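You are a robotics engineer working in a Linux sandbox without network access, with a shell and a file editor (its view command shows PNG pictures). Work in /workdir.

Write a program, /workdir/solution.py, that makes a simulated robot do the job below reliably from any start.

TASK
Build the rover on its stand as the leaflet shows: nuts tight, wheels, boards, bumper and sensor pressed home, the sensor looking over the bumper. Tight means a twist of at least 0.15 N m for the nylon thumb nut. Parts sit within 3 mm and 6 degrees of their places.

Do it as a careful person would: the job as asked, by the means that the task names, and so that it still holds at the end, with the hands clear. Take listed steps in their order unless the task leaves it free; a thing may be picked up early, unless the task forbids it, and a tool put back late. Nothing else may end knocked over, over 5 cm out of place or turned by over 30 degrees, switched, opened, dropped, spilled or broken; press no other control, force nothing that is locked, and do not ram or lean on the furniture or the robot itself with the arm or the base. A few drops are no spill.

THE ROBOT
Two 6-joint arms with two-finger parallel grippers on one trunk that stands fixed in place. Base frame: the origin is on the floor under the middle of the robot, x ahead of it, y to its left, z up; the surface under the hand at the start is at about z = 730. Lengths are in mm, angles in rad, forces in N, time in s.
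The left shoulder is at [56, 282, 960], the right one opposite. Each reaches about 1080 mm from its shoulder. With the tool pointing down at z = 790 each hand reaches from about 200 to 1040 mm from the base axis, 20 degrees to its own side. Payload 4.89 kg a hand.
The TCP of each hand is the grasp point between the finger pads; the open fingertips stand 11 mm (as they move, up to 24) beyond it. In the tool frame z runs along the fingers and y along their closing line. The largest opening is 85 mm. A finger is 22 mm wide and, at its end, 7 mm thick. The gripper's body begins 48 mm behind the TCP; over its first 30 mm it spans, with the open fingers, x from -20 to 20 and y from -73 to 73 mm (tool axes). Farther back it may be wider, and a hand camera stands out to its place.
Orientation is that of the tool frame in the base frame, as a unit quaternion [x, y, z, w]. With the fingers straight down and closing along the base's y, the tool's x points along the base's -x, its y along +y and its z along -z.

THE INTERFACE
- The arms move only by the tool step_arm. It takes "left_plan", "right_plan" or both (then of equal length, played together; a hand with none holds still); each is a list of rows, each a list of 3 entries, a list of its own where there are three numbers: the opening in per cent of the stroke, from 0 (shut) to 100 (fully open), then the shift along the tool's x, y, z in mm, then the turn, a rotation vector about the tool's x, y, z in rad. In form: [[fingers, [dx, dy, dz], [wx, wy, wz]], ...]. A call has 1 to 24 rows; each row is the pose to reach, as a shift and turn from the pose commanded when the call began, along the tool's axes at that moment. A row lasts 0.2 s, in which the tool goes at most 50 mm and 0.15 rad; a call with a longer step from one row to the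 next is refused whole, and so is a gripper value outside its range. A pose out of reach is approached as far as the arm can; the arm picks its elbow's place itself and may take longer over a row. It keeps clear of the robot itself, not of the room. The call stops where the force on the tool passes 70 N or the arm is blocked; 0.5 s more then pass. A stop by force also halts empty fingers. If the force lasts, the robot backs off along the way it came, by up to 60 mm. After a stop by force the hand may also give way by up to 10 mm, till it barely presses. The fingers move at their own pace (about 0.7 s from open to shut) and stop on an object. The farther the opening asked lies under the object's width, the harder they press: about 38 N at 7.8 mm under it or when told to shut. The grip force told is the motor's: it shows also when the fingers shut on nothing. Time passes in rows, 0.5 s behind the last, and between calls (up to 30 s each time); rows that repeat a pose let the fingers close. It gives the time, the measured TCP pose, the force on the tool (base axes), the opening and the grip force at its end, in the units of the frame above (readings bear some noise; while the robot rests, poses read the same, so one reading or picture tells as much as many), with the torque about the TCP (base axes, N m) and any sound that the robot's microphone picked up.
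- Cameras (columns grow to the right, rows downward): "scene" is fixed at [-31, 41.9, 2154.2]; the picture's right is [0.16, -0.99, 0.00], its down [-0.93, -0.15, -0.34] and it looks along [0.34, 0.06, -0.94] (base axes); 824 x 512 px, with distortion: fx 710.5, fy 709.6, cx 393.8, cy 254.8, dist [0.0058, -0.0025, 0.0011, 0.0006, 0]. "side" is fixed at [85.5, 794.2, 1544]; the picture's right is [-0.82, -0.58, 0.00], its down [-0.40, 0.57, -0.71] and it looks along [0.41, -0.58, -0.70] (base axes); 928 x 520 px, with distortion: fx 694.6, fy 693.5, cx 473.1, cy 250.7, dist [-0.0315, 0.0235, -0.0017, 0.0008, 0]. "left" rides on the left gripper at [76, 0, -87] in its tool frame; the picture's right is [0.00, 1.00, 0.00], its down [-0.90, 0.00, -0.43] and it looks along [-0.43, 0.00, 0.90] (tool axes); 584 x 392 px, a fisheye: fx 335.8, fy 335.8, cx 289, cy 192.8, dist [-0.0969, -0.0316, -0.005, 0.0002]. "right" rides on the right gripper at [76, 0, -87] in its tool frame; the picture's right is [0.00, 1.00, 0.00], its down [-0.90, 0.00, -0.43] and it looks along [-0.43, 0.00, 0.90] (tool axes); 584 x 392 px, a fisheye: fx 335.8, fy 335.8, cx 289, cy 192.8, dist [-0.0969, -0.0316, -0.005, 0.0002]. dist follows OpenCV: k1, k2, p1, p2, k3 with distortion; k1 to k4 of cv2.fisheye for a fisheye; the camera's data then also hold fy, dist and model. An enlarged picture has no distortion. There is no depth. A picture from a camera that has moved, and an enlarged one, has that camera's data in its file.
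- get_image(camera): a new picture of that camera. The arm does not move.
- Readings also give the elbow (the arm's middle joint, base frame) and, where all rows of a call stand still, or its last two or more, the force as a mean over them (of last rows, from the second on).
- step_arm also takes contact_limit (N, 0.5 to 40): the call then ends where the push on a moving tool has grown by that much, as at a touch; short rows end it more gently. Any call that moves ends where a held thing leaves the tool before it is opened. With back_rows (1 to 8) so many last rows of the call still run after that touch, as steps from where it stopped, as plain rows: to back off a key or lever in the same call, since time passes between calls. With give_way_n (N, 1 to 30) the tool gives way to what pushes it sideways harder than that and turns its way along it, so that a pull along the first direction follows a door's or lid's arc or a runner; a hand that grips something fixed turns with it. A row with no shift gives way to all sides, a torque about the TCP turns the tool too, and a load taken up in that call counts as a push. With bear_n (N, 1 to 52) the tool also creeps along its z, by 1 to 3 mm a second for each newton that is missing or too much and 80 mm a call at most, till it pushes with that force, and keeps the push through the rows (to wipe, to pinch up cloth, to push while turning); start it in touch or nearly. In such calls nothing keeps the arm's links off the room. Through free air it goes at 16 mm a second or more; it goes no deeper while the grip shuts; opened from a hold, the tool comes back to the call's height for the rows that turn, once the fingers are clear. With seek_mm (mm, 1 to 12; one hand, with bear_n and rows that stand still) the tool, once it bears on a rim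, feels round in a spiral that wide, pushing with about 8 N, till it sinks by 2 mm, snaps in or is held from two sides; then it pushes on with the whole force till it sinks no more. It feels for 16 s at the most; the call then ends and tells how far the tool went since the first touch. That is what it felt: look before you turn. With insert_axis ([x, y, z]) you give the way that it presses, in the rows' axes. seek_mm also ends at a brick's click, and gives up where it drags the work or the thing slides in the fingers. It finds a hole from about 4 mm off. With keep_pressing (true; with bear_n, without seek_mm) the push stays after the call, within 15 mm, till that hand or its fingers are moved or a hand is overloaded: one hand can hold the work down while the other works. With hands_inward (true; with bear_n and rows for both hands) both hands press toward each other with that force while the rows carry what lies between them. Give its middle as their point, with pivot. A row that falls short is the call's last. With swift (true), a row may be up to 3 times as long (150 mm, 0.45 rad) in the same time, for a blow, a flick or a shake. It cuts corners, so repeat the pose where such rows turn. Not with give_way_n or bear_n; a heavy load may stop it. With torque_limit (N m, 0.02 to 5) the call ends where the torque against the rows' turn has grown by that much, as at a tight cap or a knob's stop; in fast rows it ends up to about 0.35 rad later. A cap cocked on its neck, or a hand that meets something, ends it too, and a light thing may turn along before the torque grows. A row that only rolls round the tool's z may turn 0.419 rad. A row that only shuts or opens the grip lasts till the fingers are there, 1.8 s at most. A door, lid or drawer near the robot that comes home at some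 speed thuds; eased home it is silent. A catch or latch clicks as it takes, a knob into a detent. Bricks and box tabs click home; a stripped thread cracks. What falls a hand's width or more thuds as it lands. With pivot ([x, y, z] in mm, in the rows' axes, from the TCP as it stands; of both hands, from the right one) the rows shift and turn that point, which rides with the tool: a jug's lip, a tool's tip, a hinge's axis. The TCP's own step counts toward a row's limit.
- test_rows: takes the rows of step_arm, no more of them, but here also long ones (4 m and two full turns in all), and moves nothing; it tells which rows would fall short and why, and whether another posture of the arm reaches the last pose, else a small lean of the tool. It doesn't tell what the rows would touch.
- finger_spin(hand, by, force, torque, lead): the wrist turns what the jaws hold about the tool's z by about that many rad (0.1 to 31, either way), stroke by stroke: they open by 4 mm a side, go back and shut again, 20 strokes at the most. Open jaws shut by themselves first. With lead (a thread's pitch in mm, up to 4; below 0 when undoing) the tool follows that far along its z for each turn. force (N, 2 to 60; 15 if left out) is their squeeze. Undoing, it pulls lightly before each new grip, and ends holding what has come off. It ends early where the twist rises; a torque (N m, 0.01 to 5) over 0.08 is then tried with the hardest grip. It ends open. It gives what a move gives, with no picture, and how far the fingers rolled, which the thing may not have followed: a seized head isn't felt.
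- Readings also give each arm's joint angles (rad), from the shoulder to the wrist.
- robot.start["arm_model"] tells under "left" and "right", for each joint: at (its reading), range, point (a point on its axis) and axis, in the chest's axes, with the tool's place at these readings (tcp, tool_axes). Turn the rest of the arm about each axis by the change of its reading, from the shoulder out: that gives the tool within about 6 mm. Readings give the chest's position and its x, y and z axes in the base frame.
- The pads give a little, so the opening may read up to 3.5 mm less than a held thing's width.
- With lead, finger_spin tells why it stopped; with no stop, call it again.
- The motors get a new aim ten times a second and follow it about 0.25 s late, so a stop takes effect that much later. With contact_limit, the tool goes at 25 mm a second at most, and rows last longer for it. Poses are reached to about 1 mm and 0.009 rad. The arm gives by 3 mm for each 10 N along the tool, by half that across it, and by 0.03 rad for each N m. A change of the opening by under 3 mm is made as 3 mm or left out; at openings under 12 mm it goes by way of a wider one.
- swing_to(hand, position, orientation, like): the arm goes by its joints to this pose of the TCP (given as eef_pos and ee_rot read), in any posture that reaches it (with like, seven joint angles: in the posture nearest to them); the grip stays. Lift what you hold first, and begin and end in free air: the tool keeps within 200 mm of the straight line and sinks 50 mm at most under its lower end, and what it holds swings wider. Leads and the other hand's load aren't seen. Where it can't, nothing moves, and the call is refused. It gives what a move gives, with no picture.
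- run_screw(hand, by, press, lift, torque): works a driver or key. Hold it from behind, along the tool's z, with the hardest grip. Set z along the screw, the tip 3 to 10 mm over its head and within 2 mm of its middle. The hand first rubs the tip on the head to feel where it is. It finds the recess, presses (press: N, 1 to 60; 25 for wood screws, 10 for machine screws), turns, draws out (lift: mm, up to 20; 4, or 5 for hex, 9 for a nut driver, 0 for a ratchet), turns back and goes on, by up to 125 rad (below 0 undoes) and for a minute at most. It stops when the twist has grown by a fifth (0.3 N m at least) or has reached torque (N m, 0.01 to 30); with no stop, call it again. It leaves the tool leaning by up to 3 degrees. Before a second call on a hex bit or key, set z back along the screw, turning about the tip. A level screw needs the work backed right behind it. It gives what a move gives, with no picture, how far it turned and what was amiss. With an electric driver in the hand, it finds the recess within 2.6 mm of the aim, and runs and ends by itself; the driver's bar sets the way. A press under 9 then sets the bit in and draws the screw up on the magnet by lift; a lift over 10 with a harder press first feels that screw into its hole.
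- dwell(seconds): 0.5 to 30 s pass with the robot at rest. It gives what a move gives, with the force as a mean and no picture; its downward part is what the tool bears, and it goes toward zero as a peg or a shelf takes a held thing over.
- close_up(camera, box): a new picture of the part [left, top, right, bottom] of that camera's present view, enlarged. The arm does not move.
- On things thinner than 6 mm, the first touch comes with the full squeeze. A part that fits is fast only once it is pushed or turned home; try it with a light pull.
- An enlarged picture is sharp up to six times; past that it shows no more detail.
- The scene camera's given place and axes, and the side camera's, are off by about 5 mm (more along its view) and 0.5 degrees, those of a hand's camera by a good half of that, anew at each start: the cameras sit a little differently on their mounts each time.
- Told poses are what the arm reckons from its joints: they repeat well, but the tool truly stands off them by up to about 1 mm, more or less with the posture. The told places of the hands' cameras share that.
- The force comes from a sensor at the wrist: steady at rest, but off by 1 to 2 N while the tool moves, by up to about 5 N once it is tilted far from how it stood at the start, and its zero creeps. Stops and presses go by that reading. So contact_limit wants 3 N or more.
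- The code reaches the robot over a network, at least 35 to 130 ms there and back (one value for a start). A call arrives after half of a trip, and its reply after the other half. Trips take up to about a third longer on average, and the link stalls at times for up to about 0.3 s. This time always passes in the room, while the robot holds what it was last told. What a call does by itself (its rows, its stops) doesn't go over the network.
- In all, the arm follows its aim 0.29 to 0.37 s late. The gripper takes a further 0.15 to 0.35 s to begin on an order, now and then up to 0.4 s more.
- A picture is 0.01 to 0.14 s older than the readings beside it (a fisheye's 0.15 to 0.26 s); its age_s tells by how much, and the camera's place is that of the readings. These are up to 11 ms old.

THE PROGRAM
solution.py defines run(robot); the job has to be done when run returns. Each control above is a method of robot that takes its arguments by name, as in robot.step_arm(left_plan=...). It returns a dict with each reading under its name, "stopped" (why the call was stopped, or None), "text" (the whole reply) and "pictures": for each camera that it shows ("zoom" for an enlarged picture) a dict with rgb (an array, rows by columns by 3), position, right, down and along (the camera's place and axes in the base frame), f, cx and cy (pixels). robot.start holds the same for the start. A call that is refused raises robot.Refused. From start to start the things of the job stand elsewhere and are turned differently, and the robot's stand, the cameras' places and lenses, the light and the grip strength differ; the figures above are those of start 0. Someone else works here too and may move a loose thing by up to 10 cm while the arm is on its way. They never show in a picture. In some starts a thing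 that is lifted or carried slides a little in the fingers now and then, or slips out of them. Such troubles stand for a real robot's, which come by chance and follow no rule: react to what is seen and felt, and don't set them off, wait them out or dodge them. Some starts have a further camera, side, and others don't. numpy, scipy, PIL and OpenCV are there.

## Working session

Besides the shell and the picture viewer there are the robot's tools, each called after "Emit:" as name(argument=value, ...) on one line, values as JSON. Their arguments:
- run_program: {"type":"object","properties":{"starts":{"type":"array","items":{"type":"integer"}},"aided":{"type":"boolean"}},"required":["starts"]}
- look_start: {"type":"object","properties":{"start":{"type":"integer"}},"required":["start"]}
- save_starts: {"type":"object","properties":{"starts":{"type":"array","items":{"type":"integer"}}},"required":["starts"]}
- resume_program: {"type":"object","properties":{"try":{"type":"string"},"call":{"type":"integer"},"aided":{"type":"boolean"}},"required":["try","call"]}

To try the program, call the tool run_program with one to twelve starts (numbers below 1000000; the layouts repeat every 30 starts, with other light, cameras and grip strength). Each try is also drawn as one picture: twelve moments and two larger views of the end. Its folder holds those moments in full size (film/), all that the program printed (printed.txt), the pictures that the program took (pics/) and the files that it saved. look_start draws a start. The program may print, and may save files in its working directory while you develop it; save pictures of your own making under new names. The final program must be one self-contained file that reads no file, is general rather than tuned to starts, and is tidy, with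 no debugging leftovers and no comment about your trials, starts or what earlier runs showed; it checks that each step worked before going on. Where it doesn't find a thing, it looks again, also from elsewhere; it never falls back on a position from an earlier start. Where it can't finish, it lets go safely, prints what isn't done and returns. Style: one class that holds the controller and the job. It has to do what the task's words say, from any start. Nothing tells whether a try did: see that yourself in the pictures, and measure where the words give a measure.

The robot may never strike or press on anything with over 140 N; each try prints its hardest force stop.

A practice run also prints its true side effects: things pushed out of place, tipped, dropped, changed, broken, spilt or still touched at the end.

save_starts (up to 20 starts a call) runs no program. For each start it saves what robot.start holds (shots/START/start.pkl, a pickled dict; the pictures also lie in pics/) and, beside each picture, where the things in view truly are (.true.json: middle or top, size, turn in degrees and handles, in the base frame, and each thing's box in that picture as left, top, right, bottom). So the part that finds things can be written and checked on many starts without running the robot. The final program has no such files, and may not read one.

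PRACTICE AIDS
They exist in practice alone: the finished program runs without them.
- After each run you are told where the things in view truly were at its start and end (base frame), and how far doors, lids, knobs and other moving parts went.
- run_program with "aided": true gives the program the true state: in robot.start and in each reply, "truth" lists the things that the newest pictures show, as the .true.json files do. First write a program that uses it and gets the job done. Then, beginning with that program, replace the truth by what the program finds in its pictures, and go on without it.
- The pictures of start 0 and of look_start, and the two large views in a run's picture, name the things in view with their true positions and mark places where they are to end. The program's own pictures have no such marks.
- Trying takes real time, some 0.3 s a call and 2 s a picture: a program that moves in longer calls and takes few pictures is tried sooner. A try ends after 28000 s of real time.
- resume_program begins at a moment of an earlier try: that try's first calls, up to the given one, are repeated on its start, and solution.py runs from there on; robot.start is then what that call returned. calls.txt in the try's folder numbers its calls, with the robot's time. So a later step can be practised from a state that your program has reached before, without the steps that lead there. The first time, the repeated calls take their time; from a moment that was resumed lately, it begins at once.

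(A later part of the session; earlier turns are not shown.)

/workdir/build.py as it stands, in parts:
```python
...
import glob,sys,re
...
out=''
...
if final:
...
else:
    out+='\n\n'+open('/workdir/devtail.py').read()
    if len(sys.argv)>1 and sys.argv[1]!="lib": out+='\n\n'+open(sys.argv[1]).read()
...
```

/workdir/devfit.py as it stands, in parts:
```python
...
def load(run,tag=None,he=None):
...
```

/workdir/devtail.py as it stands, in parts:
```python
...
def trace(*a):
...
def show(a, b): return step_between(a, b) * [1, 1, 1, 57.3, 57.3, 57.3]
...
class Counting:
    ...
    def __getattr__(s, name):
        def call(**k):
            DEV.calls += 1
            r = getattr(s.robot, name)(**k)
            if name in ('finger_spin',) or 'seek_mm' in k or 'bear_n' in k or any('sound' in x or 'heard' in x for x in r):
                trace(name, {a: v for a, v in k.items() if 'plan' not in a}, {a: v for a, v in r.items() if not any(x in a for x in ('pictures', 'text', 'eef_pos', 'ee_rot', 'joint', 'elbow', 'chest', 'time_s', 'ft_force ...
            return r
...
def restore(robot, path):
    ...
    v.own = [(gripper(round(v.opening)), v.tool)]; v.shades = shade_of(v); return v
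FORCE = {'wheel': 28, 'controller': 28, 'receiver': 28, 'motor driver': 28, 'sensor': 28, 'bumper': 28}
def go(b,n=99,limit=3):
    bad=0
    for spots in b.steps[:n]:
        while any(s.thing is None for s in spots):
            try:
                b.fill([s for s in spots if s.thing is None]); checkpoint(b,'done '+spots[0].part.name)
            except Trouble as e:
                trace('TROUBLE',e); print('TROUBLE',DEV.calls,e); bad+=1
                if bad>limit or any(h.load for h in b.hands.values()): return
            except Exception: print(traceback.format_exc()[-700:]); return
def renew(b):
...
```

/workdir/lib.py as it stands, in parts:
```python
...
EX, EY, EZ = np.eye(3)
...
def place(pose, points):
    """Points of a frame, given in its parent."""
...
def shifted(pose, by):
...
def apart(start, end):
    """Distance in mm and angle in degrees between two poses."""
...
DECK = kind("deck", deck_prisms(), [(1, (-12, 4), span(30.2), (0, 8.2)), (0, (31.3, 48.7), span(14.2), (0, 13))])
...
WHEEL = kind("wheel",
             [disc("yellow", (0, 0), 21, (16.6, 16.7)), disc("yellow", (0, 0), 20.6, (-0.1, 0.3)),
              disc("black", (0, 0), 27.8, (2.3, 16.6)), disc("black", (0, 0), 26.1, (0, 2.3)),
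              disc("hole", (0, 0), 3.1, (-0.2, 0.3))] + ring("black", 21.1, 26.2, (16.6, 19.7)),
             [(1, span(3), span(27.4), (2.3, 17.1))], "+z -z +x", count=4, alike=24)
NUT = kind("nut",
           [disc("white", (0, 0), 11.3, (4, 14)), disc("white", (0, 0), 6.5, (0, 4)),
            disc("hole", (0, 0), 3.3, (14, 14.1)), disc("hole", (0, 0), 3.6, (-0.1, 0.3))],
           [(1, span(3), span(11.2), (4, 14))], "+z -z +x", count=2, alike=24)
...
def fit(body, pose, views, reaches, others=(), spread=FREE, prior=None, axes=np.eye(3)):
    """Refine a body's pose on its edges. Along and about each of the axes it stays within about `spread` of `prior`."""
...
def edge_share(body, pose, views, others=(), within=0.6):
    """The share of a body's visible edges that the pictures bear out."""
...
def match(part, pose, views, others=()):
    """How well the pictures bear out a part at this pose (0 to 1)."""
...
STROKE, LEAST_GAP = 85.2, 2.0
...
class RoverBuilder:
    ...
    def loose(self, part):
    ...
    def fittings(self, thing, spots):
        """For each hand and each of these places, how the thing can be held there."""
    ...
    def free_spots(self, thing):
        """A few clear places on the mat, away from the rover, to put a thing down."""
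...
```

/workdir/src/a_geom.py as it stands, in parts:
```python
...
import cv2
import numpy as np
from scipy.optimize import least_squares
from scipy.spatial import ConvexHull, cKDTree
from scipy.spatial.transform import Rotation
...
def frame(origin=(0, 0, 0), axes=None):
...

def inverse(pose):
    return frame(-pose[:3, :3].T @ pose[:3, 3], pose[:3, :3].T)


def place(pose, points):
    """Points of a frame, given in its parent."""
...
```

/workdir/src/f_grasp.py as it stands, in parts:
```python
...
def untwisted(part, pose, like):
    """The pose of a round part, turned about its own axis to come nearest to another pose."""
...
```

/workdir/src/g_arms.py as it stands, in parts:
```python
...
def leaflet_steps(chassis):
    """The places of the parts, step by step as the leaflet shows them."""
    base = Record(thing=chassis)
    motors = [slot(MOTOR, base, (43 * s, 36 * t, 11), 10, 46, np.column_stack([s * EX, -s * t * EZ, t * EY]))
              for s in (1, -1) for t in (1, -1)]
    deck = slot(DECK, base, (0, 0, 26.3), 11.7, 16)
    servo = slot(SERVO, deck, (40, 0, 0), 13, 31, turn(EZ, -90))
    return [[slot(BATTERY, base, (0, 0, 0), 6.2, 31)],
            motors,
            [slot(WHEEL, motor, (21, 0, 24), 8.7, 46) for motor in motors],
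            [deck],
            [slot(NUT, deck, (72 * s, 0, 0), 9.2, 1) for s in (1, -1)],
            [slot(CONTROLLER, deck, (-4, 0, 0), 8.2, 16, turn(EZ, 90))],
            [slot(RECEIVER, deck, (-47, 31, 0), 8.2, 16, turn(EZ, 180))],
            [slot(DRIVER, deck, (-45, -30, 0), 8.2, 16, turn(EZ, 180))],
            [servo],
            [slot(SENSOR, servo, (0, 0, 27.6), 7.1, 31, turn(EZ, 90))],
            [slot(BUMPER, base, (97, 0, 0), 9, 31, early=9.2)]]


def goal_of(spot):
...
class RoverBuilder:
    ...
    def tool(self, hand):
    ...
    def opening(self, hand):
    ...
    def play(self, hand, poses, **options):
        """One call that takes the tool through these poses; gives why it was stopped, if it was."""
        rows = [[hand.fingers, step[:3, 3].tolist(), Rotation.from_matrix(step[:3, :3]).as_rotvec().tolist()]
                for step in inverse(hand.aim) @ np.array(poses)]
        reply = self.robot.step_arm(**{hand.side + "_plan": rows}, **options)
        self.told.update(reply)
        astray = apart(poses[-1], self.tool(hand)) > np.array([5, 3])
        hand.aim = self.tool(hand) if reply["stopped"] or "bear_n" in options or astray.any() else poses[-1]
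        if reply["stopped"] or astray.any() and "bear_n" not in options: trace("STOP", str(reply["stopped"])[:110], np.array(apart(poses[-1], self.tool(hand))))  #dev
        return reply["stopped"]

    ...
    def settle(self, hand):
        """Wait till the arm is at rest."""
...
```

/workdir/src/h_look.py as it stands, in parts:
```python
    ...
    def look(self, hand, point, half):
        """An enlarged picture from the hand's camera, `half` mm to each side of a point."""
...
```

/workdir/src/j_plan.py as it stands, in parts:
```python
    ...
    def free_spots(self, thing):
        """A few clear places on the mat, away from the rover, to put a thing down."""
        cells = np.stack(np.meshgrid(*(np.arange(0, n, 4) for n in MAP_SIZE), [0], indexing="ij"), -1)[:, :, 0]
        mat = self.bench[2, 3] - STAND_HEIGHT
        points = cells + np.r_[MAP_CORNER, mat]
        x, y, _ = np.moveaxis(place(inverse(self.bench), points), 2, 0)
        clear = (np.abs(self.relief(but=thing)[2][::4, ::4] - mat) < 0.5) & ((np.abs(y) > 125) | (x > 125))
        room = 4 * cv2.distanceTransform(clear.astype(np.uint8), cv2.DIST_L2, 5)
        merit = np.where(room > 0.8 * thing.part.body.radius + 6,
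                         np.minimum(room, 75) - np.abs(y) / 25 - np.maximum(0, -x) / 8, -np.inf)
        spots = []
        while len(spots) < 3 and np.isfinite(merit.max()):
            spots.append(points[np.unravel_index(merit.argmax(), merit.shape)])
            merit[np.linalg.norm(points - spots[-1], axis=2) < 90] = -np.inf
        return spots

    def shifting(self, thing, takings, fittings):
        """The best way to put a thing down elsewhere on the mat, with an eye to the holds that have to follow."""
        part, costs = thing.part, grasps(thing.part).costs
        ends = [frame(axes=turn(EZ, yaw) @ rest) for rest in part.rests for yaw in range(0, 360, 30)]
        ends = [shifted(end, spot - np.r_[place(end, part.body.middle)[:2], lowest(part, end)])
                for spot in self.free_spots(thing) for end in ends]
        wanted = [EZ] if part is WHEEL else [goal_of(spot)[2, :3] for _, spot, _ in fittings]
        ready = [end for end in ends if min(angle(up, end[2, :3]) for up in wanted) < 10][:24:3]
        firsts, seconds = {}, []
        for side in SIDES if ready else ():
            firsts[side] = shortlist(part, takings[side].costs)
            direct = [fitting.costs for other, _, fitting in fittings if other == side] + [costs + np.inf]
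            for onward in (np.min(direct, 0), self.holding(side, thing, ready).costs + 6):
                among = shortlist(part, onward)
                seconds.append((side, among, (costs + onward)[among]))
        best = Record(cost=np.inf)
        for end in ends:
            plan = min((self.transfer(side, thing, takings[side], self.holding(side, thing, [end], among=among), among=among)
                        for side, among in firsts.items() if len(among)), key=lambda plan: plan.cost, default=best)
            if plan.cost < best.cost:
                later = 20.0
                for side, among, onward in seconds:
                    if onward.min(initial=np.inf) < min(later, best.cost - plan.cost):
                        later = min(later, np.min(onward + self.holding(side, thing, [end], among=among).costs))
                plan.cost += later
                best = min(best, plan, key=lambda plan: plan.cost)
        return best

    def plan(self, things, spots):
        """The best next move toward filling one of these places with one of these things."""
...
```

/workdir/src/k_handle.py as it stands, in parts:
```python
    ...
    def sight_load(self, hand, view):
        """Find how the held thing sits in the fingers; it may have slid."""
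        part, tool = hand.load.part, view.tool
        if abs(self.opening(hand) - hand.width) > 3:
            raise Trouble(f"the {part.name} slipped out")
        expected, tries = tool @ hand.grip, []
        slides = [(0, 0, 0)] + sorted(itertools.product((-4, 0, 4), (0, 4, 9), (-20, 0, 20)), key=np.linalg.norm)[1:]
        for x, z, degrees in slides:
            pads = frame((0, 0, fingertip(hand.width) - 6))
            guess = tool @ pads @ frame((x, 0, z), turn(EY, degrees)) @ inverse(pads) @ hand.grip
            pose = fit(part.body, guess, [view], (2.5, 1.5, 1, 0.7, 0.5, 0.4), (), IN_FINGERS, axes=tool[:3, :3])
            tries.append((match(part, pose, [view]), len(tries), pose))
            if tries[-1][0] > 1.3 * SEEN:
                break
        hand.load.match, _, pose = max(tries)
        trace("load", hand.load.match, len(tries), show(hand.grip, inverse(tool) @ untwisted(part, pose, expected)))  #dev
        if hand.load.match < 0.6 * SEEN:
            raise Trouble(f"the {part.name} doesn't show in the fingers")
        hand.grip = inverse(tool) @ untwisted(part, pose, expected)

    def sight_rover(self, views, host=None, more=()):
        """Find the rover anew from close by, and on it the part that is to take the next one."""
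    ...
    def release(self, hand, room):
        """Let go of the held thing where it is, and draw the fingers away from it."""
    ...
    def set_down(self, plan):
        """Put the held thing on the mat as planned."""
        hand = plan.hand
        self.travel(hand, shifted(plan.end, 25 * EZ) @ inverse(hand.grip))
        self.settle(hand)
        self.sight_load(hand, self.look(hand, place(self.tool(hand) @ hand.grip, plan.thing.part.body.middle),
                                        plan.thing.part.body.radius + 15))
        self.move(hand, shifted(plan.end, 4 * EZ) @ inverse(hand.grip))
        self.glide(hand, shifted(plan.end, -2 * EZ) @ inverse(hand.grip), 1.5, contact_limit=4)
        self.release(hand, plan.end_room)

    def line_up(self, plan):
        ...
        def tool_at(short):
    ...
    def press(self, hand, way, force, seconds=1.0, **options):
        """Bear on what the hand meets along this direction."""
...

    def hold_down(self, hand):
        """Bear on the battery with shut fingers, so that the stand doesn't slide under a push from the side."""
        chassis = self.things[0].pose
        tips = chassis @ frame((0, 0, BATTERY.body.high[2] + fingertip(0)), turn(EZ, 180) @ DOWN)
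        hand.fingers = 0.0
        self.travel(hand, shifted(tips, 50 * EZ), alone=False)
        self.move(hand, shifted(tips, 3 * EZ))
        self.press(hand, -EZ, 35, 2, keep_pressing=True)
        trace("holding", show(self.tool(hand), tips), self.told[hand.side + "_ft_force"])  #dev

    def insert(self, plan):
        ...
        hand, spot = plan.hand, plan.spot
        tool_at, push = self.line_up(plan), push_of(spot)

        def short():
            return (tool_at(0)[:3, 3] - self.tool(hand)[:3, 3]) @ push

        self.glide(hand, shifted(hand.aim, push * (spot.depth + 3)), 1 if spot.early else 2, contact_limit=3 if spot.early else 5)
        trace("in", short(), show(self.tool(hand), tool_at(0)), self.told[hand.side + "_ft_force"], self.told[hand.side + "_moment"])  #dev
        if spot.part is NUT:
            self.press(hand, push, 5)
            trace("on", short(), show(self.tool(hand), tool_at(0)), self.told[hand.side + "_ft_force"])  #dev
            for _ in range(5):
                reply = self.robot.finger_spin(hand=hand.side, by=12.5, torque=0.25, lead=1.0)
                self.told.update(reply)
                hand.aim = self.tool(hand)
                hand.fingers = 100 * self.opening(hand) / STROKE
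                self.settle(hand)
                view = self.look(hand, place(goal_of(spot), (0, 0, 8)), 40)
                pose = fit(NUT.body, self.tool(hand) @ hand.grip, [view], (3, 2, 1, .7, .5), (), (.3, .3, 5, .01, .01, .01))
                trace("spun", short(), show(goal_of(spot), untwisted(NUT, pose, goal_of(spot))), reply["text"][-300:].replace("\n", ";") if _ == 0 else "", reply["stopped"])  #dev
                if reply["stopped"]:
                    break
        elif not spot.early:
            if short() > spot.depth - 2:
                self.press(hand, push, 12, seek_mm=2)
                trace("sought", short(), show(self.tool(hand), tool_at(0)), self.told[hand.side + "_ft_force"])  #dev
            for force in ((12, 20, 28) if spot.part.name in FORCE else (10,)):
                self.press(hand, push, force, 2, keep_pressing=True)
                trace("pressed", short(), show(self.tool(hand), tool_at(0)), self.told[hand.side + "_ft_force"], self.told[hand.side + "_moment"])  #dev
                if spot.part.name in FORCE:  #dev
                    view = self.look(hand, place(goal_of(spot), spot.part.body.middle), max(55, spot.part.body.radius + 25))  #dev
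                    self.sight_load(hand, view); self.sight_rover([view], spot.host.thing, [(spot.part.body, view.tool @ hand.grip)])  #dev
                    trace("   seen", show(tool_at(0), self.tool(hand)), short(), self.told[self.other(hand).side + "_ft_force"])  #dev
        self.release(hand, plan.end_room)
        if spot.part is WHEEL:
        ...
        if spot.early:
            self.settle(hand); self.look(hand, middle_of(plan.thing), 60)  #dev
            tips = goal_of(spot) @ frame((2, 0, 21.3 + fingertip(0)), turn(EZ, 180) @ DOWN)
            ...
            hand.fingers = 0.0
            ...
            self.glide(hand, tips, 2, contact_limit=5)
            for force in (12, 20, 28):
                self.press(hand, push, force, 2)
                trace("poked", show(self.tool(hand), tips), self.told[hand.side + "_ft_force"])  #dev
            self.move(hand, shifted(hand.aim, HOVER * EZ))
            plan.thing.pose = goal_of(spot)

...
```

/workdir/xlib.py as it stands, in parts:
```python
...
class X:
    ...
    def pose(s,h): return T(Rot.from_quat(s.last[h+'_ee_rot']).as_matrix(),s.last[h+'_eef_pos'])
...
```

View /workdir/v/a.png

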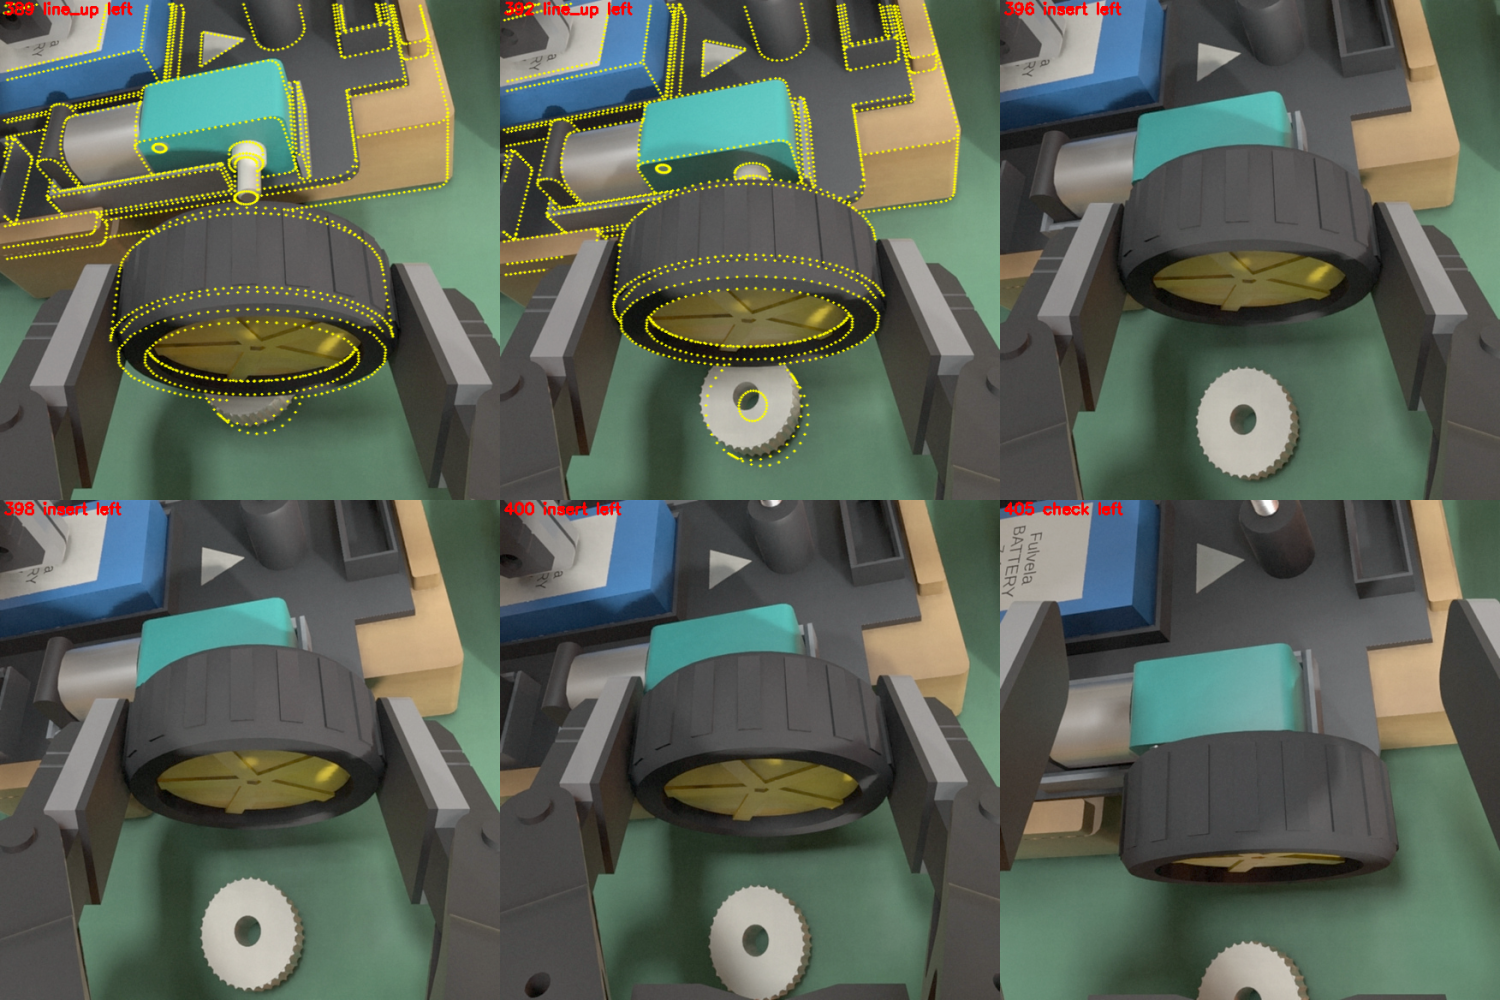

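```bash
cd /workdir; python3 - <<'E'
s=open('src/j_plan.py').read()
a=s.index("        spots = []\n"); b=s.index("    def shifting")
s=s[:a]+'''        spots = []
        for side in (1, -1, 1, -1):
            on_side = np.where(side * y > 0, merit, -np.inf)
            if np.isfinite(on_side.max()):
                spots.append(points[np.unravel_index(on_side.argmax(), merit.shape)])
                merit[np.linalg.norm(points - spots[-1], axis=2) < 90] = -np.inf
        return spots

'''+s[b:]
open('src/j_plan.py','w').write(s)
s=open('src/g_arms.py').read()
s=s.replace('''        self.told.update(reply)
        astray''','''        self.told.update(reply, heard=reply.get("heard", ""))
        astray''')
open('src/g_arms.py','w').write(s)
s=open('src/k_handle.py').read()
a=s.index("            for force in ((12, 20, 28) if"); b=s.index("        self.release(hand, plan.end_room)\n        if spot.part is WHEEL")
s=s[:a]+'''            for force in ((8, 13, 18, 23, 28) if spot.part.name in FORCE else (10,)):
                self.press(hand, push, force, 1.6)
                trace("pressed", force, self.told["heard"], short(), show(self.tool(hand), tool_at(0)), self.told[hand.side + "_ft_force"], self.told[hand.side + "_moment"])  #dev
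                if self.told["heard"]:
                    break
            if spot.part is DECK: trace(self.told["text"])  #dev
'''+s[b:]
s=s.replace('''            for force in (12, 20, 28):
                self.press(hand, push, force, 2)
                trace("poked", show(self.tool(hand), tips), self.told[hand.side + "_ft_force"])  #dev
''','''            for force in (8, 13, 18, 23, 28):
                self.press(hand, push, force, 1.6)
                trace("poked", force, self.told["heard"], show(self.tool(hand), tips), self.told[hand.side + "_ft_force"])  #dev
                if self.told["heard"]:
                    break
''')
s=s.replace('''reply["text"][-300:].replace("\\n", ";") if _ == 0 else "", reply["stopped"])''','''reply["stopped"])''')
open('src/k_handle.py','w').write(s)
s=open('src/g_arms.py').read()
s=s.replace("(21, 0, 24), 8.7, 46","(21, 0, 23.2), 9.5, 46")
open('src/g_arms.py','w').write(s)
s=open('devtail.py').read()
s=s.replace("if name in ('finger_spin',) or 'seek_mm' in k or 'bear_n' in k or any(","if name in ('finger_spin',) or 'seek_mm' in k or 'bear_n' not in k and any(")
s=s.replace("FORCE = {","FORCE = {'servo': 1, ")
s=s.replace("        while any(s.thing is None for s in spots):\n            try:","        for _ in range(9):\n            if all(s.thing for s in spots): break\n            try:")
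open('devtail.py','w').write(s)
E
cat > x3.py <<'E'
def run(robot):
    b=restore(robot,'/workdir/runs/013_start12/ck/0405.pkl'); renew(b)
    for s in b.steps[2]:
        if s.thing: s.thing.pose=goal_of(s)
    go(b)
E
python3 build.py x3.py
```

```text
1756 lines
```

Emit:
resume_program(try="013_start12", call=405)

```text
start 12: the program ran to its end; ended at 1434 s after 314 calls; force stops 0; side effects: none; picture: runs/014_start12/film.png
truly, at the start (base frame, mm): battery pack middle [532.0, -249.0, 751.0], turned 2.0 degrees; gear motor middle [593.0, 312.0, 753.0], turned 67.0 degrees; gear motor middle [776.0, 309.0, 753.0], turned 79.0 degrees; gear motor middle [692.0, 283.0, 757.0], turned -178.0 degrees; gear motor middle [498.0, 197.0, 757.0], turned -9.0 degrees; top deck middle [708.0, 90.0, 749.0], turned -92.0 degrees; head servo middle [510.0, -15.0, 758.0], turned 42.0 degrees; rover wheel middle [573.0, -340.0, 751.0], turned -90.0 degrees; rover wheel middle [532.0, -445.0, 751.0], turned -123.0 degrees; rover wheel middle [748.0, -359.0, 751.0], turned 106.0 degrees; rover wheel middle [835.0, -408.0, 747.0], turned -1.0 degrees; nylon thumb nut middle [834.0, 211.0, 741.0], turned 91.0 degrees; nylon thumb nut middle [636.0, -15.0, 748.0], turned 5.0 degrees; drive controller middle [654.0, -421.0, 748.0], turned -124.0 degrees; motor driver board middle [738.0, -433.0, 752.0], turned -54.0 degrees; remote receiver middle [629.0, -237.0, 750.0], turned 131.0 degrees
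truly, at the end (base frame, mm): battery pack middle [691.0, -115.0, 784.0], turned 91.0 degrees; gear motor middle [735.0, -167.0, 785.0], turned -179.0 degrees; gear motor middle [649.0, -169.0, 785.0], turned 1.0 degrees; gear motor middle [733.0, -62.0, 785.0], turned -179.0 degrees; gear motor middle [647.0, -64.0, 785.0], turned 1.0 degrees; top deck middle [709.0, 90.0, 749.0], turned -92.0 degrees; head servo middle [510.0, -15.0, 758.0], turned 42.0 degrees; rover wheel middle [626.0, -48.0, 785.0], turned 1.0 degrees; rover wheel middle [565.0, -361.0, 751.0], turned 48.0 degrees; rover wheel middle [629.0, -186.0, 785.0], turned -179.0 degrees; rover wheel middle [756.0, -184.0, 785.0], turned -179.0 degrees; nylon thumb nut middle [834.0, 211.0, 741.0], turned 91.0 degrees; nylon thumb nut middle [636.0, -15.0, 748.0], turned 5.0 degrees; drive controller middle [654.0, -421.0, 748.0], turned -124.0 degrees; motor driver board middle [738.0, -433.0, 752.0], turned -54.0 degrees; remote receiver middle [629.0, -237.0, 750.0], turned 131.0 degrees
TROUBLE 719 the right arm was stopped (stopped in row 13 (right hand): the held thing left the tool; the commanded pose is now the measured one)
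```

```bash
cd /workdir; grep "PLAN\|TROUBLE" runs/014_start12/trace.txt | cut -c1-170 | head -12;  python3 build.py lib; cat > t4.py <<'E'
import sys,time,glob
exec(open('/workdir/lib.py').read())
b=restore(None,'runs/013_start12/ck/0405.pkl'); renew(b)
for s in b.steps[2]:
    if s.thing: s.thing.pose=goal_of(s)
w=b.loose(WHEEL)[0]; op=[s for s in b.steps[2] if not s.thing]
print(goal_of(op[0])[:3,3], b.free_spots(w))
for side,spot,f in b.fittings(w,op): print(side,np.isfinite(f.costs).sum(),f.costs.min())
for t in b.things: print(t.part.name,t.pose[:3,3],t.fitted)
E
timeout 200 python3 t4.py
```

```text
[411 817] PLAN wheel right cost 6.14 w 54.80 rooms 4.00 4.00 shift [ 564.   -360.    741.67] z [ 0. -0. -1.] [ 0.  0. -1.] grasp [-0.    0.   22.81]
[428 847] PLAN wheel right cost 6.14 w 54.80 rooms 4.00 4.00 shift [ 564.   -360.    741.67] z [-0. -0. -1.] [ 0.  0. -1.] grasp [-0.    0.   22.81]
[445 877] PLAN wheel right cost 6.14 w 54.80 rooms 4.00 4.00 shift [ 564.   -360.    741.67] z [-0. -0. -1.] [ 0.  0. -1.] grasp [-0.    0.   22.81]
[464 916] PLAN wheel right cost 6.14 w 54.80 rooms 4.00 4.00 shift [ 564.   -360.    741.67] z [-0.  0. -1.] [ 0.  0. -1.] grasp [-0.    0.   22.81]
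[483 953] PLAN wheel right cost 6.14 w 54.80 rooms 4.00 4.00 shift [ 564.   -360.    741.67] z [-0. -0. -1.] [ 0.  0. -1.] grasp [-0.    0.   22.81]
[502 991] PLAN wheel right cost 6.14 w 54.80 rooms 4.00 4.00 shift [ 564.   -360.    741.67] z [ 0.  0. -1.] [ 0.  0. -1.] grasp [-0.    0.   22.81]
[521 1030] PLAN wheel right cost 6.14 w 54.80 rooms 4.00 4.00 shift [ 564.   -360.    741.67] z [ 0.01 -0.   -1.  ] [ 0.  0. -1.] grasp [-0.    0.   22.81]
[540 1067] PLAN wheel right cost 6.14 w 54.80 rooms 4.00 4.00 shift [ 564.   -360.    741.67] z [-0.  0. -1.] [ 0.  0. -1.] grasp [-0.    0.   22.81]
[559 1106] PLAN wheel right cost 6.14 w 54.80 rooms 4.00 4.00 shift [ 564.   -360.    741.67] z [ 0.01 -0.   -1.  ] [ 0.  0. -1.] grasp [-0.    0.   22.81]
[578 1144] PLAN wheel right cost 6.14 w 54.80 rooms 4.00 4.00 shift [ 564.   -360.    741.67] z [-0.01  0.   -1.  ] [ 0.  0. -1.] grasp [-0.    0.   22.81]
[597 1182] PLAN wheel right cost 6.14 w 54.80 rooms 4.00 4.00 shift [ 564.   -360.    741.67] z [ 0.  0. -1.] [ 0.  0. -1.] grasp [-0.    0.   22.81]
[616 1221] PLAN wheel right cost 6.14 w 54.80 rooms 4.00 4.00 shift [ 564.   -360.    741.67] z [ 0.  0. -1.] [ 0.  0. -1.] grasp [-0.    0.   22.81]
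1749 lines
[719.02 -83.75 783.67] [array([ 564.  , -360.  ,  741.47]), array([568.  , 200.  , 741.47]), array([ 748.  , -312.  ,  741.47]), array([704.  , 216.  , 741.47])]
left 0 inf
chassis [ 687.42 -115.8   778.21] True
bumper [ 541.91 -111.32  741.47] False
deck [707.66  90.13 743.97] False
wheel [ 531.17 -444.85  741.67] False
battery [ 687.38 -115.53  778.56] True
motor [667.22 -95.89 783.75] True
motor [708.65 -96.18 783.7 ] True
nut [631.62 -11.78 748.66] False
servo [508.73 -14.45 741.47] False
motor [ 708.32 -136.11  784.16] True
nut [825.24 211.34 741.74] False
motor [ 666.43 -135.22  784.22] True
wheel [ 718.08 -149.06  784.24] True
motor driver [ 736.71 -432.96  741.47] False
wheel [ 656.07 -147.66  784.16] True
controller [ 652.96 -420.88  741.47] False
receiver [ 628.14 -236.79  741.47] False
sensor [ 657.01 -324.7   741.47] False
wheel [657.27 -83.13 783.72] True
```

```bash
cd /workdir; python3 - <<'E'
s=open('src/a_geom.py').read()
s=s.replace('''def inverse(pose):
    return frame(-pose[:3, :3].T @ pose[:3, 3], pose[:3, :3].T)


''','')
s=s.replace("import numpy as np\n","import numpy as np\nfrom numpy.linalg import inv as inverse\n")
open('src/a_geom.py','w').write(s)
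E
cat > x3.py <<'E'
def prep(robot):
    c=restore(None,'/workdir/runs/011_start12/ck/0290.pkl').things[0].pose
    b=restore(robot,'/workdir/runs/013_start12/ck/0405.pkl'); renew(b)
    b.things[0].pose=frame(c[:3,3],Rotation.from_matrix(c[:3,:3]).as_matrix())
    for h in b.hands.values(): h.aim=b.tool(h)
    for spots in b.steps:
        for s in spots:
            if s.thing: s.thing.pose=goal_of(s)
    return b
def run(robot):
    go(prep(robot))
E
python3 build.py x3.py; cat > t4.py <<'E'
exec(open('/workdir/solution.py').read())
b=prep(None)
w=b.loose(WHEEL)[0]; op=[s for s in b.steps[2] if not s.thing]
p=b.plan([w],op); print(p.cost,p.end[:3,3],p.hand.side)
w.pose=p.end
p=b.plan([w],op); print(p.cost,p.end[:3,3],p.hand.side)
E
timeout 200 python3 t4.py
```

```text
1759 lines
2.145063740124591 [752.31 -55.87 784.81] left
1.7630289421124579 [752.31 -55.87 784.81] left
```

Emit:
resume_program(try="013_start12", call=405)

```text
start 12: the program ran to its end; ended at 1201 s after 125 calls; force stops 0; side effects: rover nut0 is still touched; picture: runs/015_start12/film.png
truly, at the start (base frame, mm): battery pack middle [532.0, -249.0, 751.0], turned 2.0 degrees; gear motor middle [593.0, 312.0, 753.0], turned 67.0 degrees; gear motor middle [776.0, 309.0, 753.0], turned 79.0 degrees; gear motor middle [692.0, 283.0, 757.0], turned -178.0 degrees; gear motor middle [498.0, 197.0, 757.0], turned -9.0 degrees; top deck middle [708.0, 90.0, 749.0], turned -92.0 degrees; head servo middle [510.0, -15.0, 758.0], turned 42.0 degrees; rover wheel middle [573.0, -340.0, 751.0], turned -90.0 degrees; rover wheel middle [532.0, -445.0, 751.0], turned -123.0 degrees; rover wheel middle [748.0, -359.0, 751.0], turned 106.0 degrees; rover wheel middle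 [835.0, -408.0, 747.0], turned -1.0 degrees; nylon thumb nut middle [834.0, 211.0, 741.0], turned 91.0 degrees; nylon thumb nut middle [636.0, -15.0, 748.0], turned 5.0 degrees; drive controller middle [654.0, -421.0, 748.0], turned -124.0 degrees; motor driver board middle [738.0, -433.0, 752.0], turned -54.0 degrees; remote receiver middle [629.0, -237.0, 750.0], turned 131.0 degrees
truly, at the end (base frame, mm): battery pack middle [692.0, -115.0, 784.0], turned 91.0 degrees; gear motor middle [735.0, -167.0, 785.0], turned -180.0 degrees; gear motor middle [650.0, -169.0, 785.0], turned 1.0 degrees; gear motor middle [734.0, -62.0, 785.0], turned -179.0 degrees; gear motor middle [648.0, -63.0, 785.0], turned 1.0 degrees; top deck middle [692.0, -115.0, 805.0], turned -89.0 degrees; head servo middle [510.0, -15.0, 758.0], turned 42.0 degrees; rover wheel middle [627.0, -47.0, 785.0], turned 0.0 degrees; rover wheel middle [755.0, -45.0, 785.0], turned 1.0 degrees; rover wheel middle [629.0, -185.0, 785.0], turned -179.0 degrees; rover wheel middle [757.0, -184.0, 785.0], turned -180.0 degrees; nylon thumb nut middle [569.0, 85.0, 778.0], turned 120.0 degrees; nylon thumb nut middle [620.0, -116.0, 807.0], turned 71.0 degrees; drive controller middle [654.0, -421.0, 748.0], turned -124.0 degrees; motor driver board middle [738.0, -433.0, 752.0], turned -54.0 degrees; remote receiver middle [629.0, -237.0, 750.0], turned 131.0 degrees
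TROUBLE 530 the nut doesn't show in the fingers
```

```bash
cd /workdir; grep -v "resync\|CHECKP" runs/015_start12/trace.txt | cut -c1-330 | grep -v "^[a-z_ ]*:" 
```

```text
[409 812] PLAN wheel left cost 2.15 w 54.80 rooms 4.00 4.00 spot [752.31 -55.87 784.81] z [ 0.11 -0.49 -0.87] [ 0.13 -0.87 -0.48] grasp [-8.31  0.   24.09]
[413 822] hover wheel 0.76 [ 0.2   0.03 -0.    0.    0.   -0.  ]
[416 828] gripped 55.50 54.80 28.30 [-1.2, -1.2, -0.4]
[424 849] holding [-0.2  -0.04  0.51  0.05  0.21  0.  ] [-9.0, -3.4, 34.8]
[426 850] load 0.68 1 [ 1.44  0.95  0.53 -0.07  0.47  0.04]
[426 850] rover 0.79 [ 1.08 -1.42  0.39 -0.01 -0.    0.6 ]
[426 850] host 0.94 [ 0.15  0.27  0.02 -0.04 -0.01  0.03]
[426 850] off [  1.85 -28.01  -2.     0.21   0.01   0.98]
[429 854] load 0.69 1 [-0.08 -0.06 -0.03  0.02 -0.07 -0.01]
[429 854] rover 0.80 [ 0.09  0.45  0.05 -0.01  0.   -0.01]
[429 854] host 0.94 [-0.    0.03  0.02 -0.05 -0.02 -0.01]
[429 854] off [  0.31 -14.6    0.42   0.11   0.03  -0.14]
[431 857] STOP stopped in row 5 (left hand): the force on the tool changed by as much as was asked; the commanded pose now li [11.17  0.42]
[431 857] in 9.10 [-0.39 -9.1   0.72  0.11  0.03 -0.14] [-3.9, -2.6, -3.1] [-0.21, -0.27, 0.43]
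[432 857] step_arm {'bear_n': 12, 'insert_axis': [0.5016255407047332, 0.0029749748107495305, 0.8650797457099313], 'seek_mm': 2} {'right_still pressing with': 35, 'the left tool went since the first touch': [1.3, -1.7, -0.2]}
[432 875] sought -1.02 [-1.59  1.   -0.48 -0.32  1.39  0.05] [-4.8, 5.1, -2.6]
[433 878] pressed 8  -1.33 [-1.89  1.3  -0.58 -0.49  0.99 -0.02] [-5.0, 8.1, -2.2] [-0.05, -0.37, 0.48]
[434 880] pressed 13  -2.03 [-2.19  2.   -0.38 -0.41  1.06 -0.05] [-5.4, 13.8, -0.5] [-0.09, -0.34, 0.46]
[435 882] pressed 18  -2.83 [-2.59  2.8  -0.48 -0.52  0.94 -0.09] [-7.2, 17.2, -0.1] [-0.05, -0.31, 0.45]
[436 884] pressed 23 snap -5.53 [-2.59  5.5  -0.78 -0.61  0.61 -0.2 ] [-7.3, 22.2, -0.1] [-0.11, -0.08, 0.42]
[437 886] STOP None [7.37 0.56]
[439 889] STOP None [17.3   0.11]
[441 890] rover 0.75 [ 1.04 -1.5  -0.24  0.    0.01 -0.79]
[441 890] host 0.89 [-0.12 -0.49  0.01 -0.01 -0.04 -0.04]
[441 890] check wheel 0.29 [-0.61 -1.7   2.73 -2.67 -3.14 -0.26]
[446 904] PLAN deck left cost 0.01 w 17.40 rooms 4.00 4.00 spot [ 690.68 -117.65  800.48] z [ 0.  0. -1.] [-0. -0. -1.] grasp [40.    0.   25.92]
[449 910] hover deck 0.92 [ 0.1  -0.56 -0.   -0.    0.   -0.  ]
[452 916] gripped 17.20 17.40 28.70 [-1.1, 0.4, 3.4]
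[457 923] load 0.71 1 [ 0.43  1.07 -0.3  -0.18  0.16  0.06]
[457 923] rover 0.61 [-0.11  0.94  0.54  0.01  0.02 -0.22]
[457 923] off [  1.36   2.09 -32.5    0.16   0.18  -0.33]
[460 926] load 0.74 1 [ 0.15  0.16  0.24 -0.02 -0.21  0.02]
[460 926] rover 0.66 [ 0.24  0.05 -0.46  0.01  0.01  0.04]
[460 926] off [  0.16  -0.26 -16.92   0.04   0.09   0.22]
[462 931] in -0.48 [-0.14  0.34  0.48  0.04 -0.23 -0.27] [0.2, -0.3, 0.9] [0.09, -0.15, 0.03]
[463 933] pressed 10  -0.88 [-0.34  0.64  0.88  0.12 -0.15 -0.27] [1.2, 1.2, 9.5] [0.15, -0.06, 0.01]
[463 933] time_s: 933.0
left joints allow a turn about the tool's z of: [5.061, -0.873]
[465 936] STOP None [5.31 0.16]
[467 938] rover 0.65 [-0.01 -0.11  0.09  0.02  0.01  0.03]
[467 938] check deck 0.80 [ 0.38 -0.33 -1.08  0.07  0.02  0.28]
[476 953] reconsider nut [0.47 0.26 0.47 0.42 0.27 0.2  0.31 0.33] [ 0.83 -0.57 -7.8  -4.14  3.42 -5.52] tilt 3.57
[476 953] PLAN nut left cost 0.54 w 22.40 rooms 2.00 4.00 spot [ 619.19 -117.17  799.77] z [-0.03 -0.06 -1.  ] [-0.  0. -1.] grasp [-0.    0.   29.73]
[480 960] hover nut 0.35 [ 0.4   0.37 -0.85  3.17 -1.64 -0.  ]
[483 965] gripped 22.40 22.40 28.70 [0.3, -0.1, 1.1]
[489 979] load 0.35 27 [ 0.31 -0.23 -0.93 -0.01  0.11  0.  ]
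[489 979] rover 0.90 [ 0.04  0.05  0.01  0.   -0.01 -0.05]
[489 979] off [ -0.13  -0.1  -30.83  -0.34   0.04   0.01]
[492 983] load 0.34 27 [ 0.35  0.03 -0.76  0.01 -0.96 -0.  ]
[492 983] rover 0.91 [-0.04 -0.13 -0.03  0.   -0.01 -0.01]
[492 983] off [ -0.9   -0.29 -14.84   0.11  -0.82   0.  ]
[494 986] STOP stopped in row 6 (left hand): the force on the tool changed by as much as was asked; the commanded pose now li [9.98 0.64]
[494 986] in 7.94 [ 0.    0.01 -7.94 -0.35 -0.36 -0.  ] [1.2, 0.4, 1.0] [0.03, 0.09, 0.0]
[495 988] on 7.94 [ 0.   -0.09 -7.94 -0.12 -0.24  0.11] [0.3, 0.0, 4.9]
[496 988] finger_spin {'hand': 'left', 'by': 12.5, 'torque': 0.25, 'lead': 1.0} {'fingers rolled': 12.497, 'strokes': 5}
[498 1039] spun 6.14 [ 0.74 -0.31  7.08  0.55  0.88 -0.  ] None
[499 1039] finger_spin {'hand': 'left', 'by': 12.5, 'torque': 0.25, 'lead': 1.0} {'fingers rolled': 12.497, 'strokes': 5}
[501 1090] spun 6.85 [ 1.93 -0.09  5.66  0.5   0.37 -0.  ] None
[502 1090] finger_spin {'hand': 'left', 'by': 12.5, 'torque': 0.25, 'lead': 1.0} {'fingers rolled': 12.497, 'strokes': 5}
[504 1142] spun 6.04 [ 0.78  0.24  2.67  0.1  -0.06 -0.  ] None
[505 1142] finger_spin {'hand': 'left', 'by': 12.5, 'torque': 0.25, 'lead': 1.0} {'stopped': 'the twist at the wrist rose to the torque asked for', 'fingers rolled': 0.506, 'strokes': 2}
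[507 1165] spun 7.04 [-0.96  0.54  1.17  0.24 -1.3  -0.  ] the twist at the wrist rose to the torque asked for
[511 1169] rover 0.85 [-0.07  2.89  0.1  -0.01 -0.01  0.67]
[511 1169] check nut 0.57 [-3.1  -2.    5.27 -1.11 -0.82  6.14]
[520 1183] reconsider nut [0.51 0.26 0.51 0.5  0.23 0.49] [ 0.21  0.22 -0.01  0.43  0.01  0.16] tilt 90.00
[520 1183] PLAN nut left cost 8.16 w 22.40 rooms 4.00 4.00 shift [561.94  80.5  752.77] z [ 0.   -0.04 -1.  ] [ 0.  0. -1.] grasp [18.73  0.    9.  ]
[523 1190] hover nut 0.48 [-0.02  0.01  0.03  0.    0.   -0.23]
[526 1195] gripped 22.80 22.40 28.50 [-0.3, -0.2, -0.1]
[530 1201] load 0.24 27 [ 0.12  1.13 -0.33  0.    0.27  0.04]
[530 1201] TROUBLE the nut doesn't show in the fingers
```

```bash
cd /workdir; python3 sv.py 015 441c,460,476n,480r,492,498r,504r,507r,511r,520n,530r,530 4 400; grep "^[a-z_ ]*:" runs/015_start12/trace.txt | cut -c1-200
```

```text
left_eef_pos: [652.3, -117.6, 825.5]
left_ee_rot: [-0.707, 0.707, -0.002, -0.001]
left_ft_force: [1.2, 1.2, 9.5]
left_mean force: [-0.4, 0.6, 8.29]
left_moment: [0.15, -0.06, 0.01]
left_opening: 17.2
left_grip_force: 29.3
left_joint angles: [0.569, 0.89, 0.0, 1.103, 1.995, 1.569, 2.14]
left_elbow: [335.0, 235.9, 1227.0]
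right_eef_pos: [431.7, -479.8, 1131.5]
right_ee_rot: [-0.002, 1.0, -0.001, 0.0]
right_ft_force: [0.0, 0.3, 0.0]
right_mean force: [-0.07, 0.43, 0.04]
right_moment: [-0.04, -0.01, 0.0]
right_opening: 0.0
right_grip_force: 20.8
right_joint angles: [-0.522, -0.335, 0.0, 1.876, 1.541, 1.573, -0.525]
right_elbow: [-58.1, -344.0, 1361.1]
chest position: [-0.4, 0.1, 960.1]
chest axes: [[1.0, 0.0, 0.0002], [0.0, 1.0, -0.0001], [-0.0002, 0.0001, 1.0]]
```

View /workdir/v/a.png

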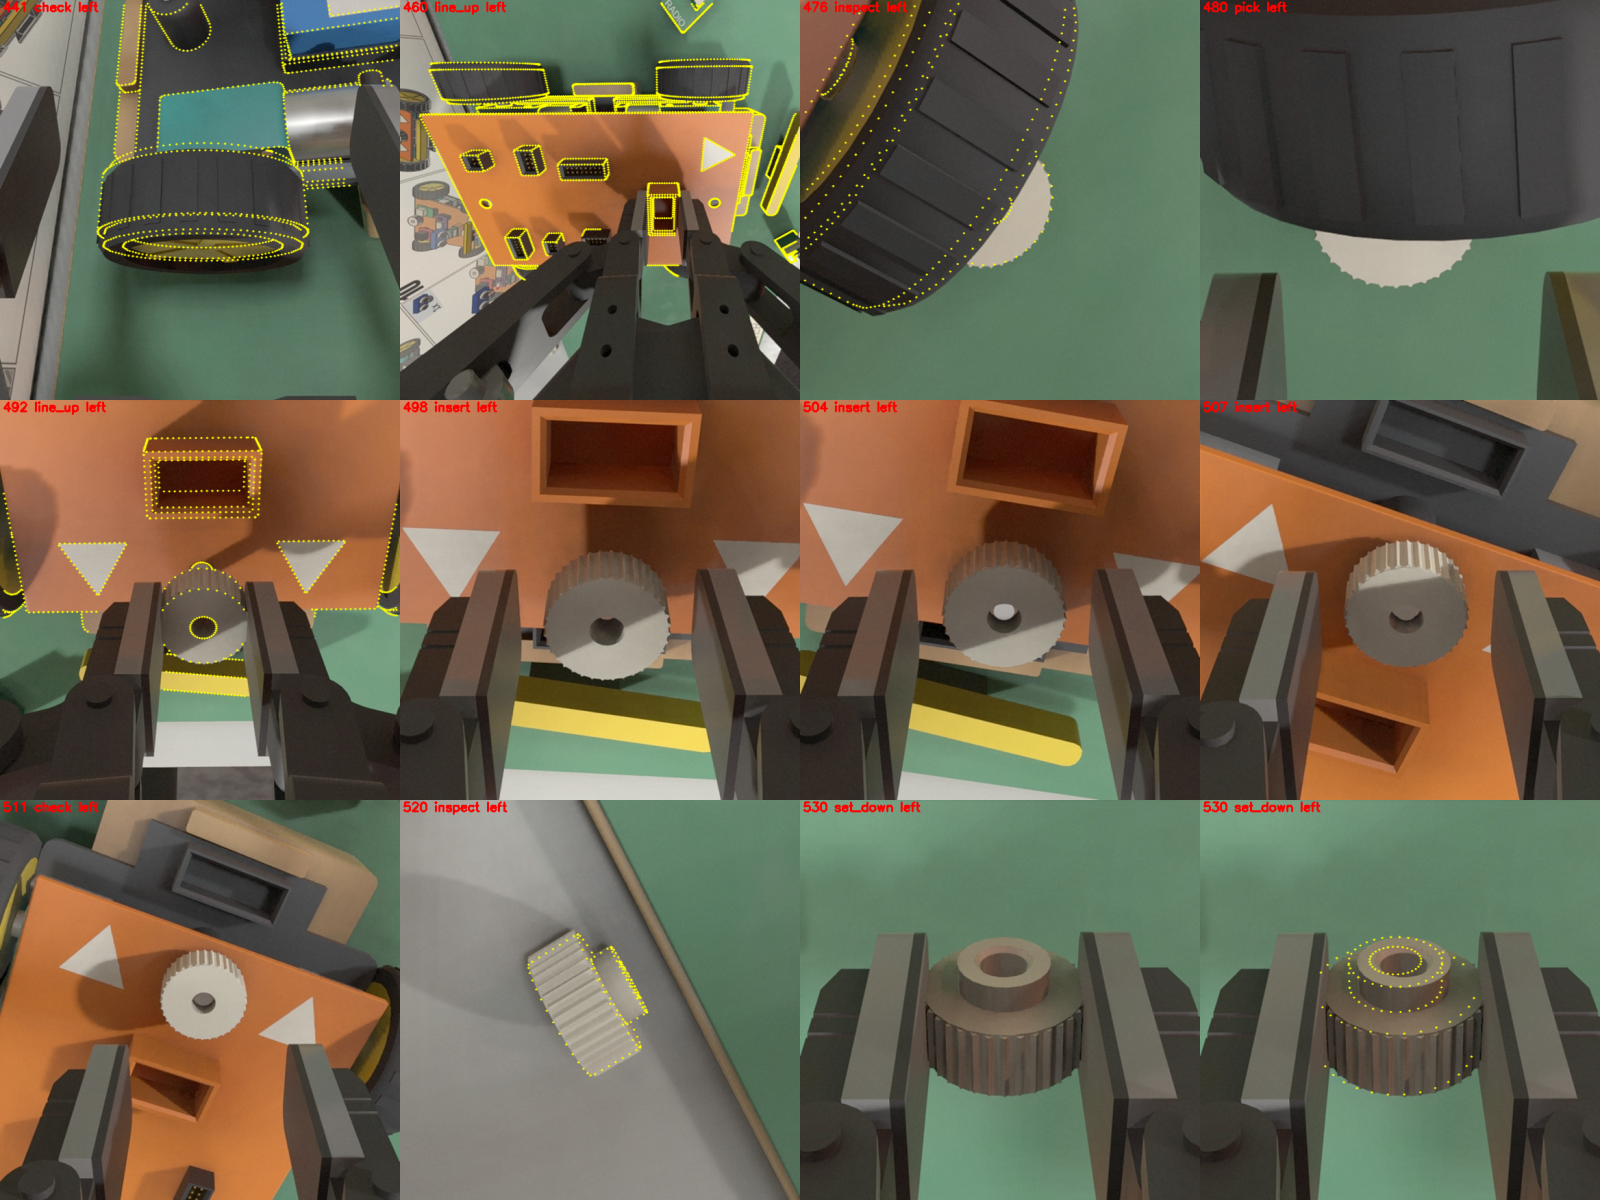

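```bash
cd /workdir; python3 - <<'E'
s=open('src/k_handle.py').read()
a=s.index("            tries.append((match(part, pose"); b=s.index("        hand.grip = inverse(tool) @ untwisted(part, pose, expected)\n")
s=s[:a]+'''            moved = np.sum(apart(expected, untwisted(part, pose, expected)) / np.array([60, 200]))
            tries.append((edge_share(part.body, pose, [view]) - moved, len(tries), pose))
            if tries[-1][0] > 0.6:
                break
        hand.load.match, _, pose = max(tries)
        trace("load", hand.load.match, len(tries), show(hand.grip, inverse(tool) @ untwisted(part, pose, expected)))  #dev
'''+s[b:]
s=s.replace('''    def hold_down(self''','''    def relax(self, hand, way, force):
        """Take the push off the tool, which has given way under it."""
        here = self.tool(hand)
        hand.aim = shifted(here, 0.15 * force * (way + (way @ here[:3, 2]) * here[:3, 2]))
        self.play(hand, [here] * 2)

    def hold_down(self''')
s=s.replace('''            if spot.part is DECK: trace(self.told["text"])  #dev
''','''            self.relax(hand, push, force)
            trace("relaxed", short(), self.told[hand.side + "_ft_force"])  #dev
''')
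a=s.index("            for _ in range(5):\n                reply"); b=s.index("        elif not spot.early:")
s=s[:a]+'''            for _ in range(3):
                reply = self.robot.finger_spin(hand=hand.side, by=25, torque=0.25, lead=1.0)
                self.told.update(reply)
                hand.aim = self.tool(hand)
                hand.fingers = 100 * self.opening(hand) / STROKE
                self.settle(hand)
                view = self.look(hand, place(goal_of(spot), (0, 0, 8)), 55)
                self.sight_rover([view], spot.host.thing)
                pose = fit(NUT.body, shifted(goal_of(spot), EZ * 2), [view], (3, 2, 1, .7, .5), (), (.1, .1, 5, .001, .001, .01))
                trace("spun", short(), show(goal_of(spot), untwisted(NUT, pose, goal_of(spot))), show(self.tool(hand), tool_at(0)), reply["stopped"])  #dev
                if reply["stopped"]:
                    break
'''+s[b:]
s=s.replace("        if spot.part is NUT:\n            self.press(hand, push, 5)\n","        if spot.part is NUT:\n            self.press(hand, push, 4)\n")
open('src/k_handle.py','w').write(s)
E
cat > x3.py <<'E'
def run(robot):
    b=restore(robot,'/workdir/runs/015_start12/ck/0511.pkl')
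    for s in b.steps[2]+b.steps[4]:
        if s.thing: s.thing.pose=goal_of(s)
    go(b)
E
python3 build.py x3.py
```

```text
1760 lines
```

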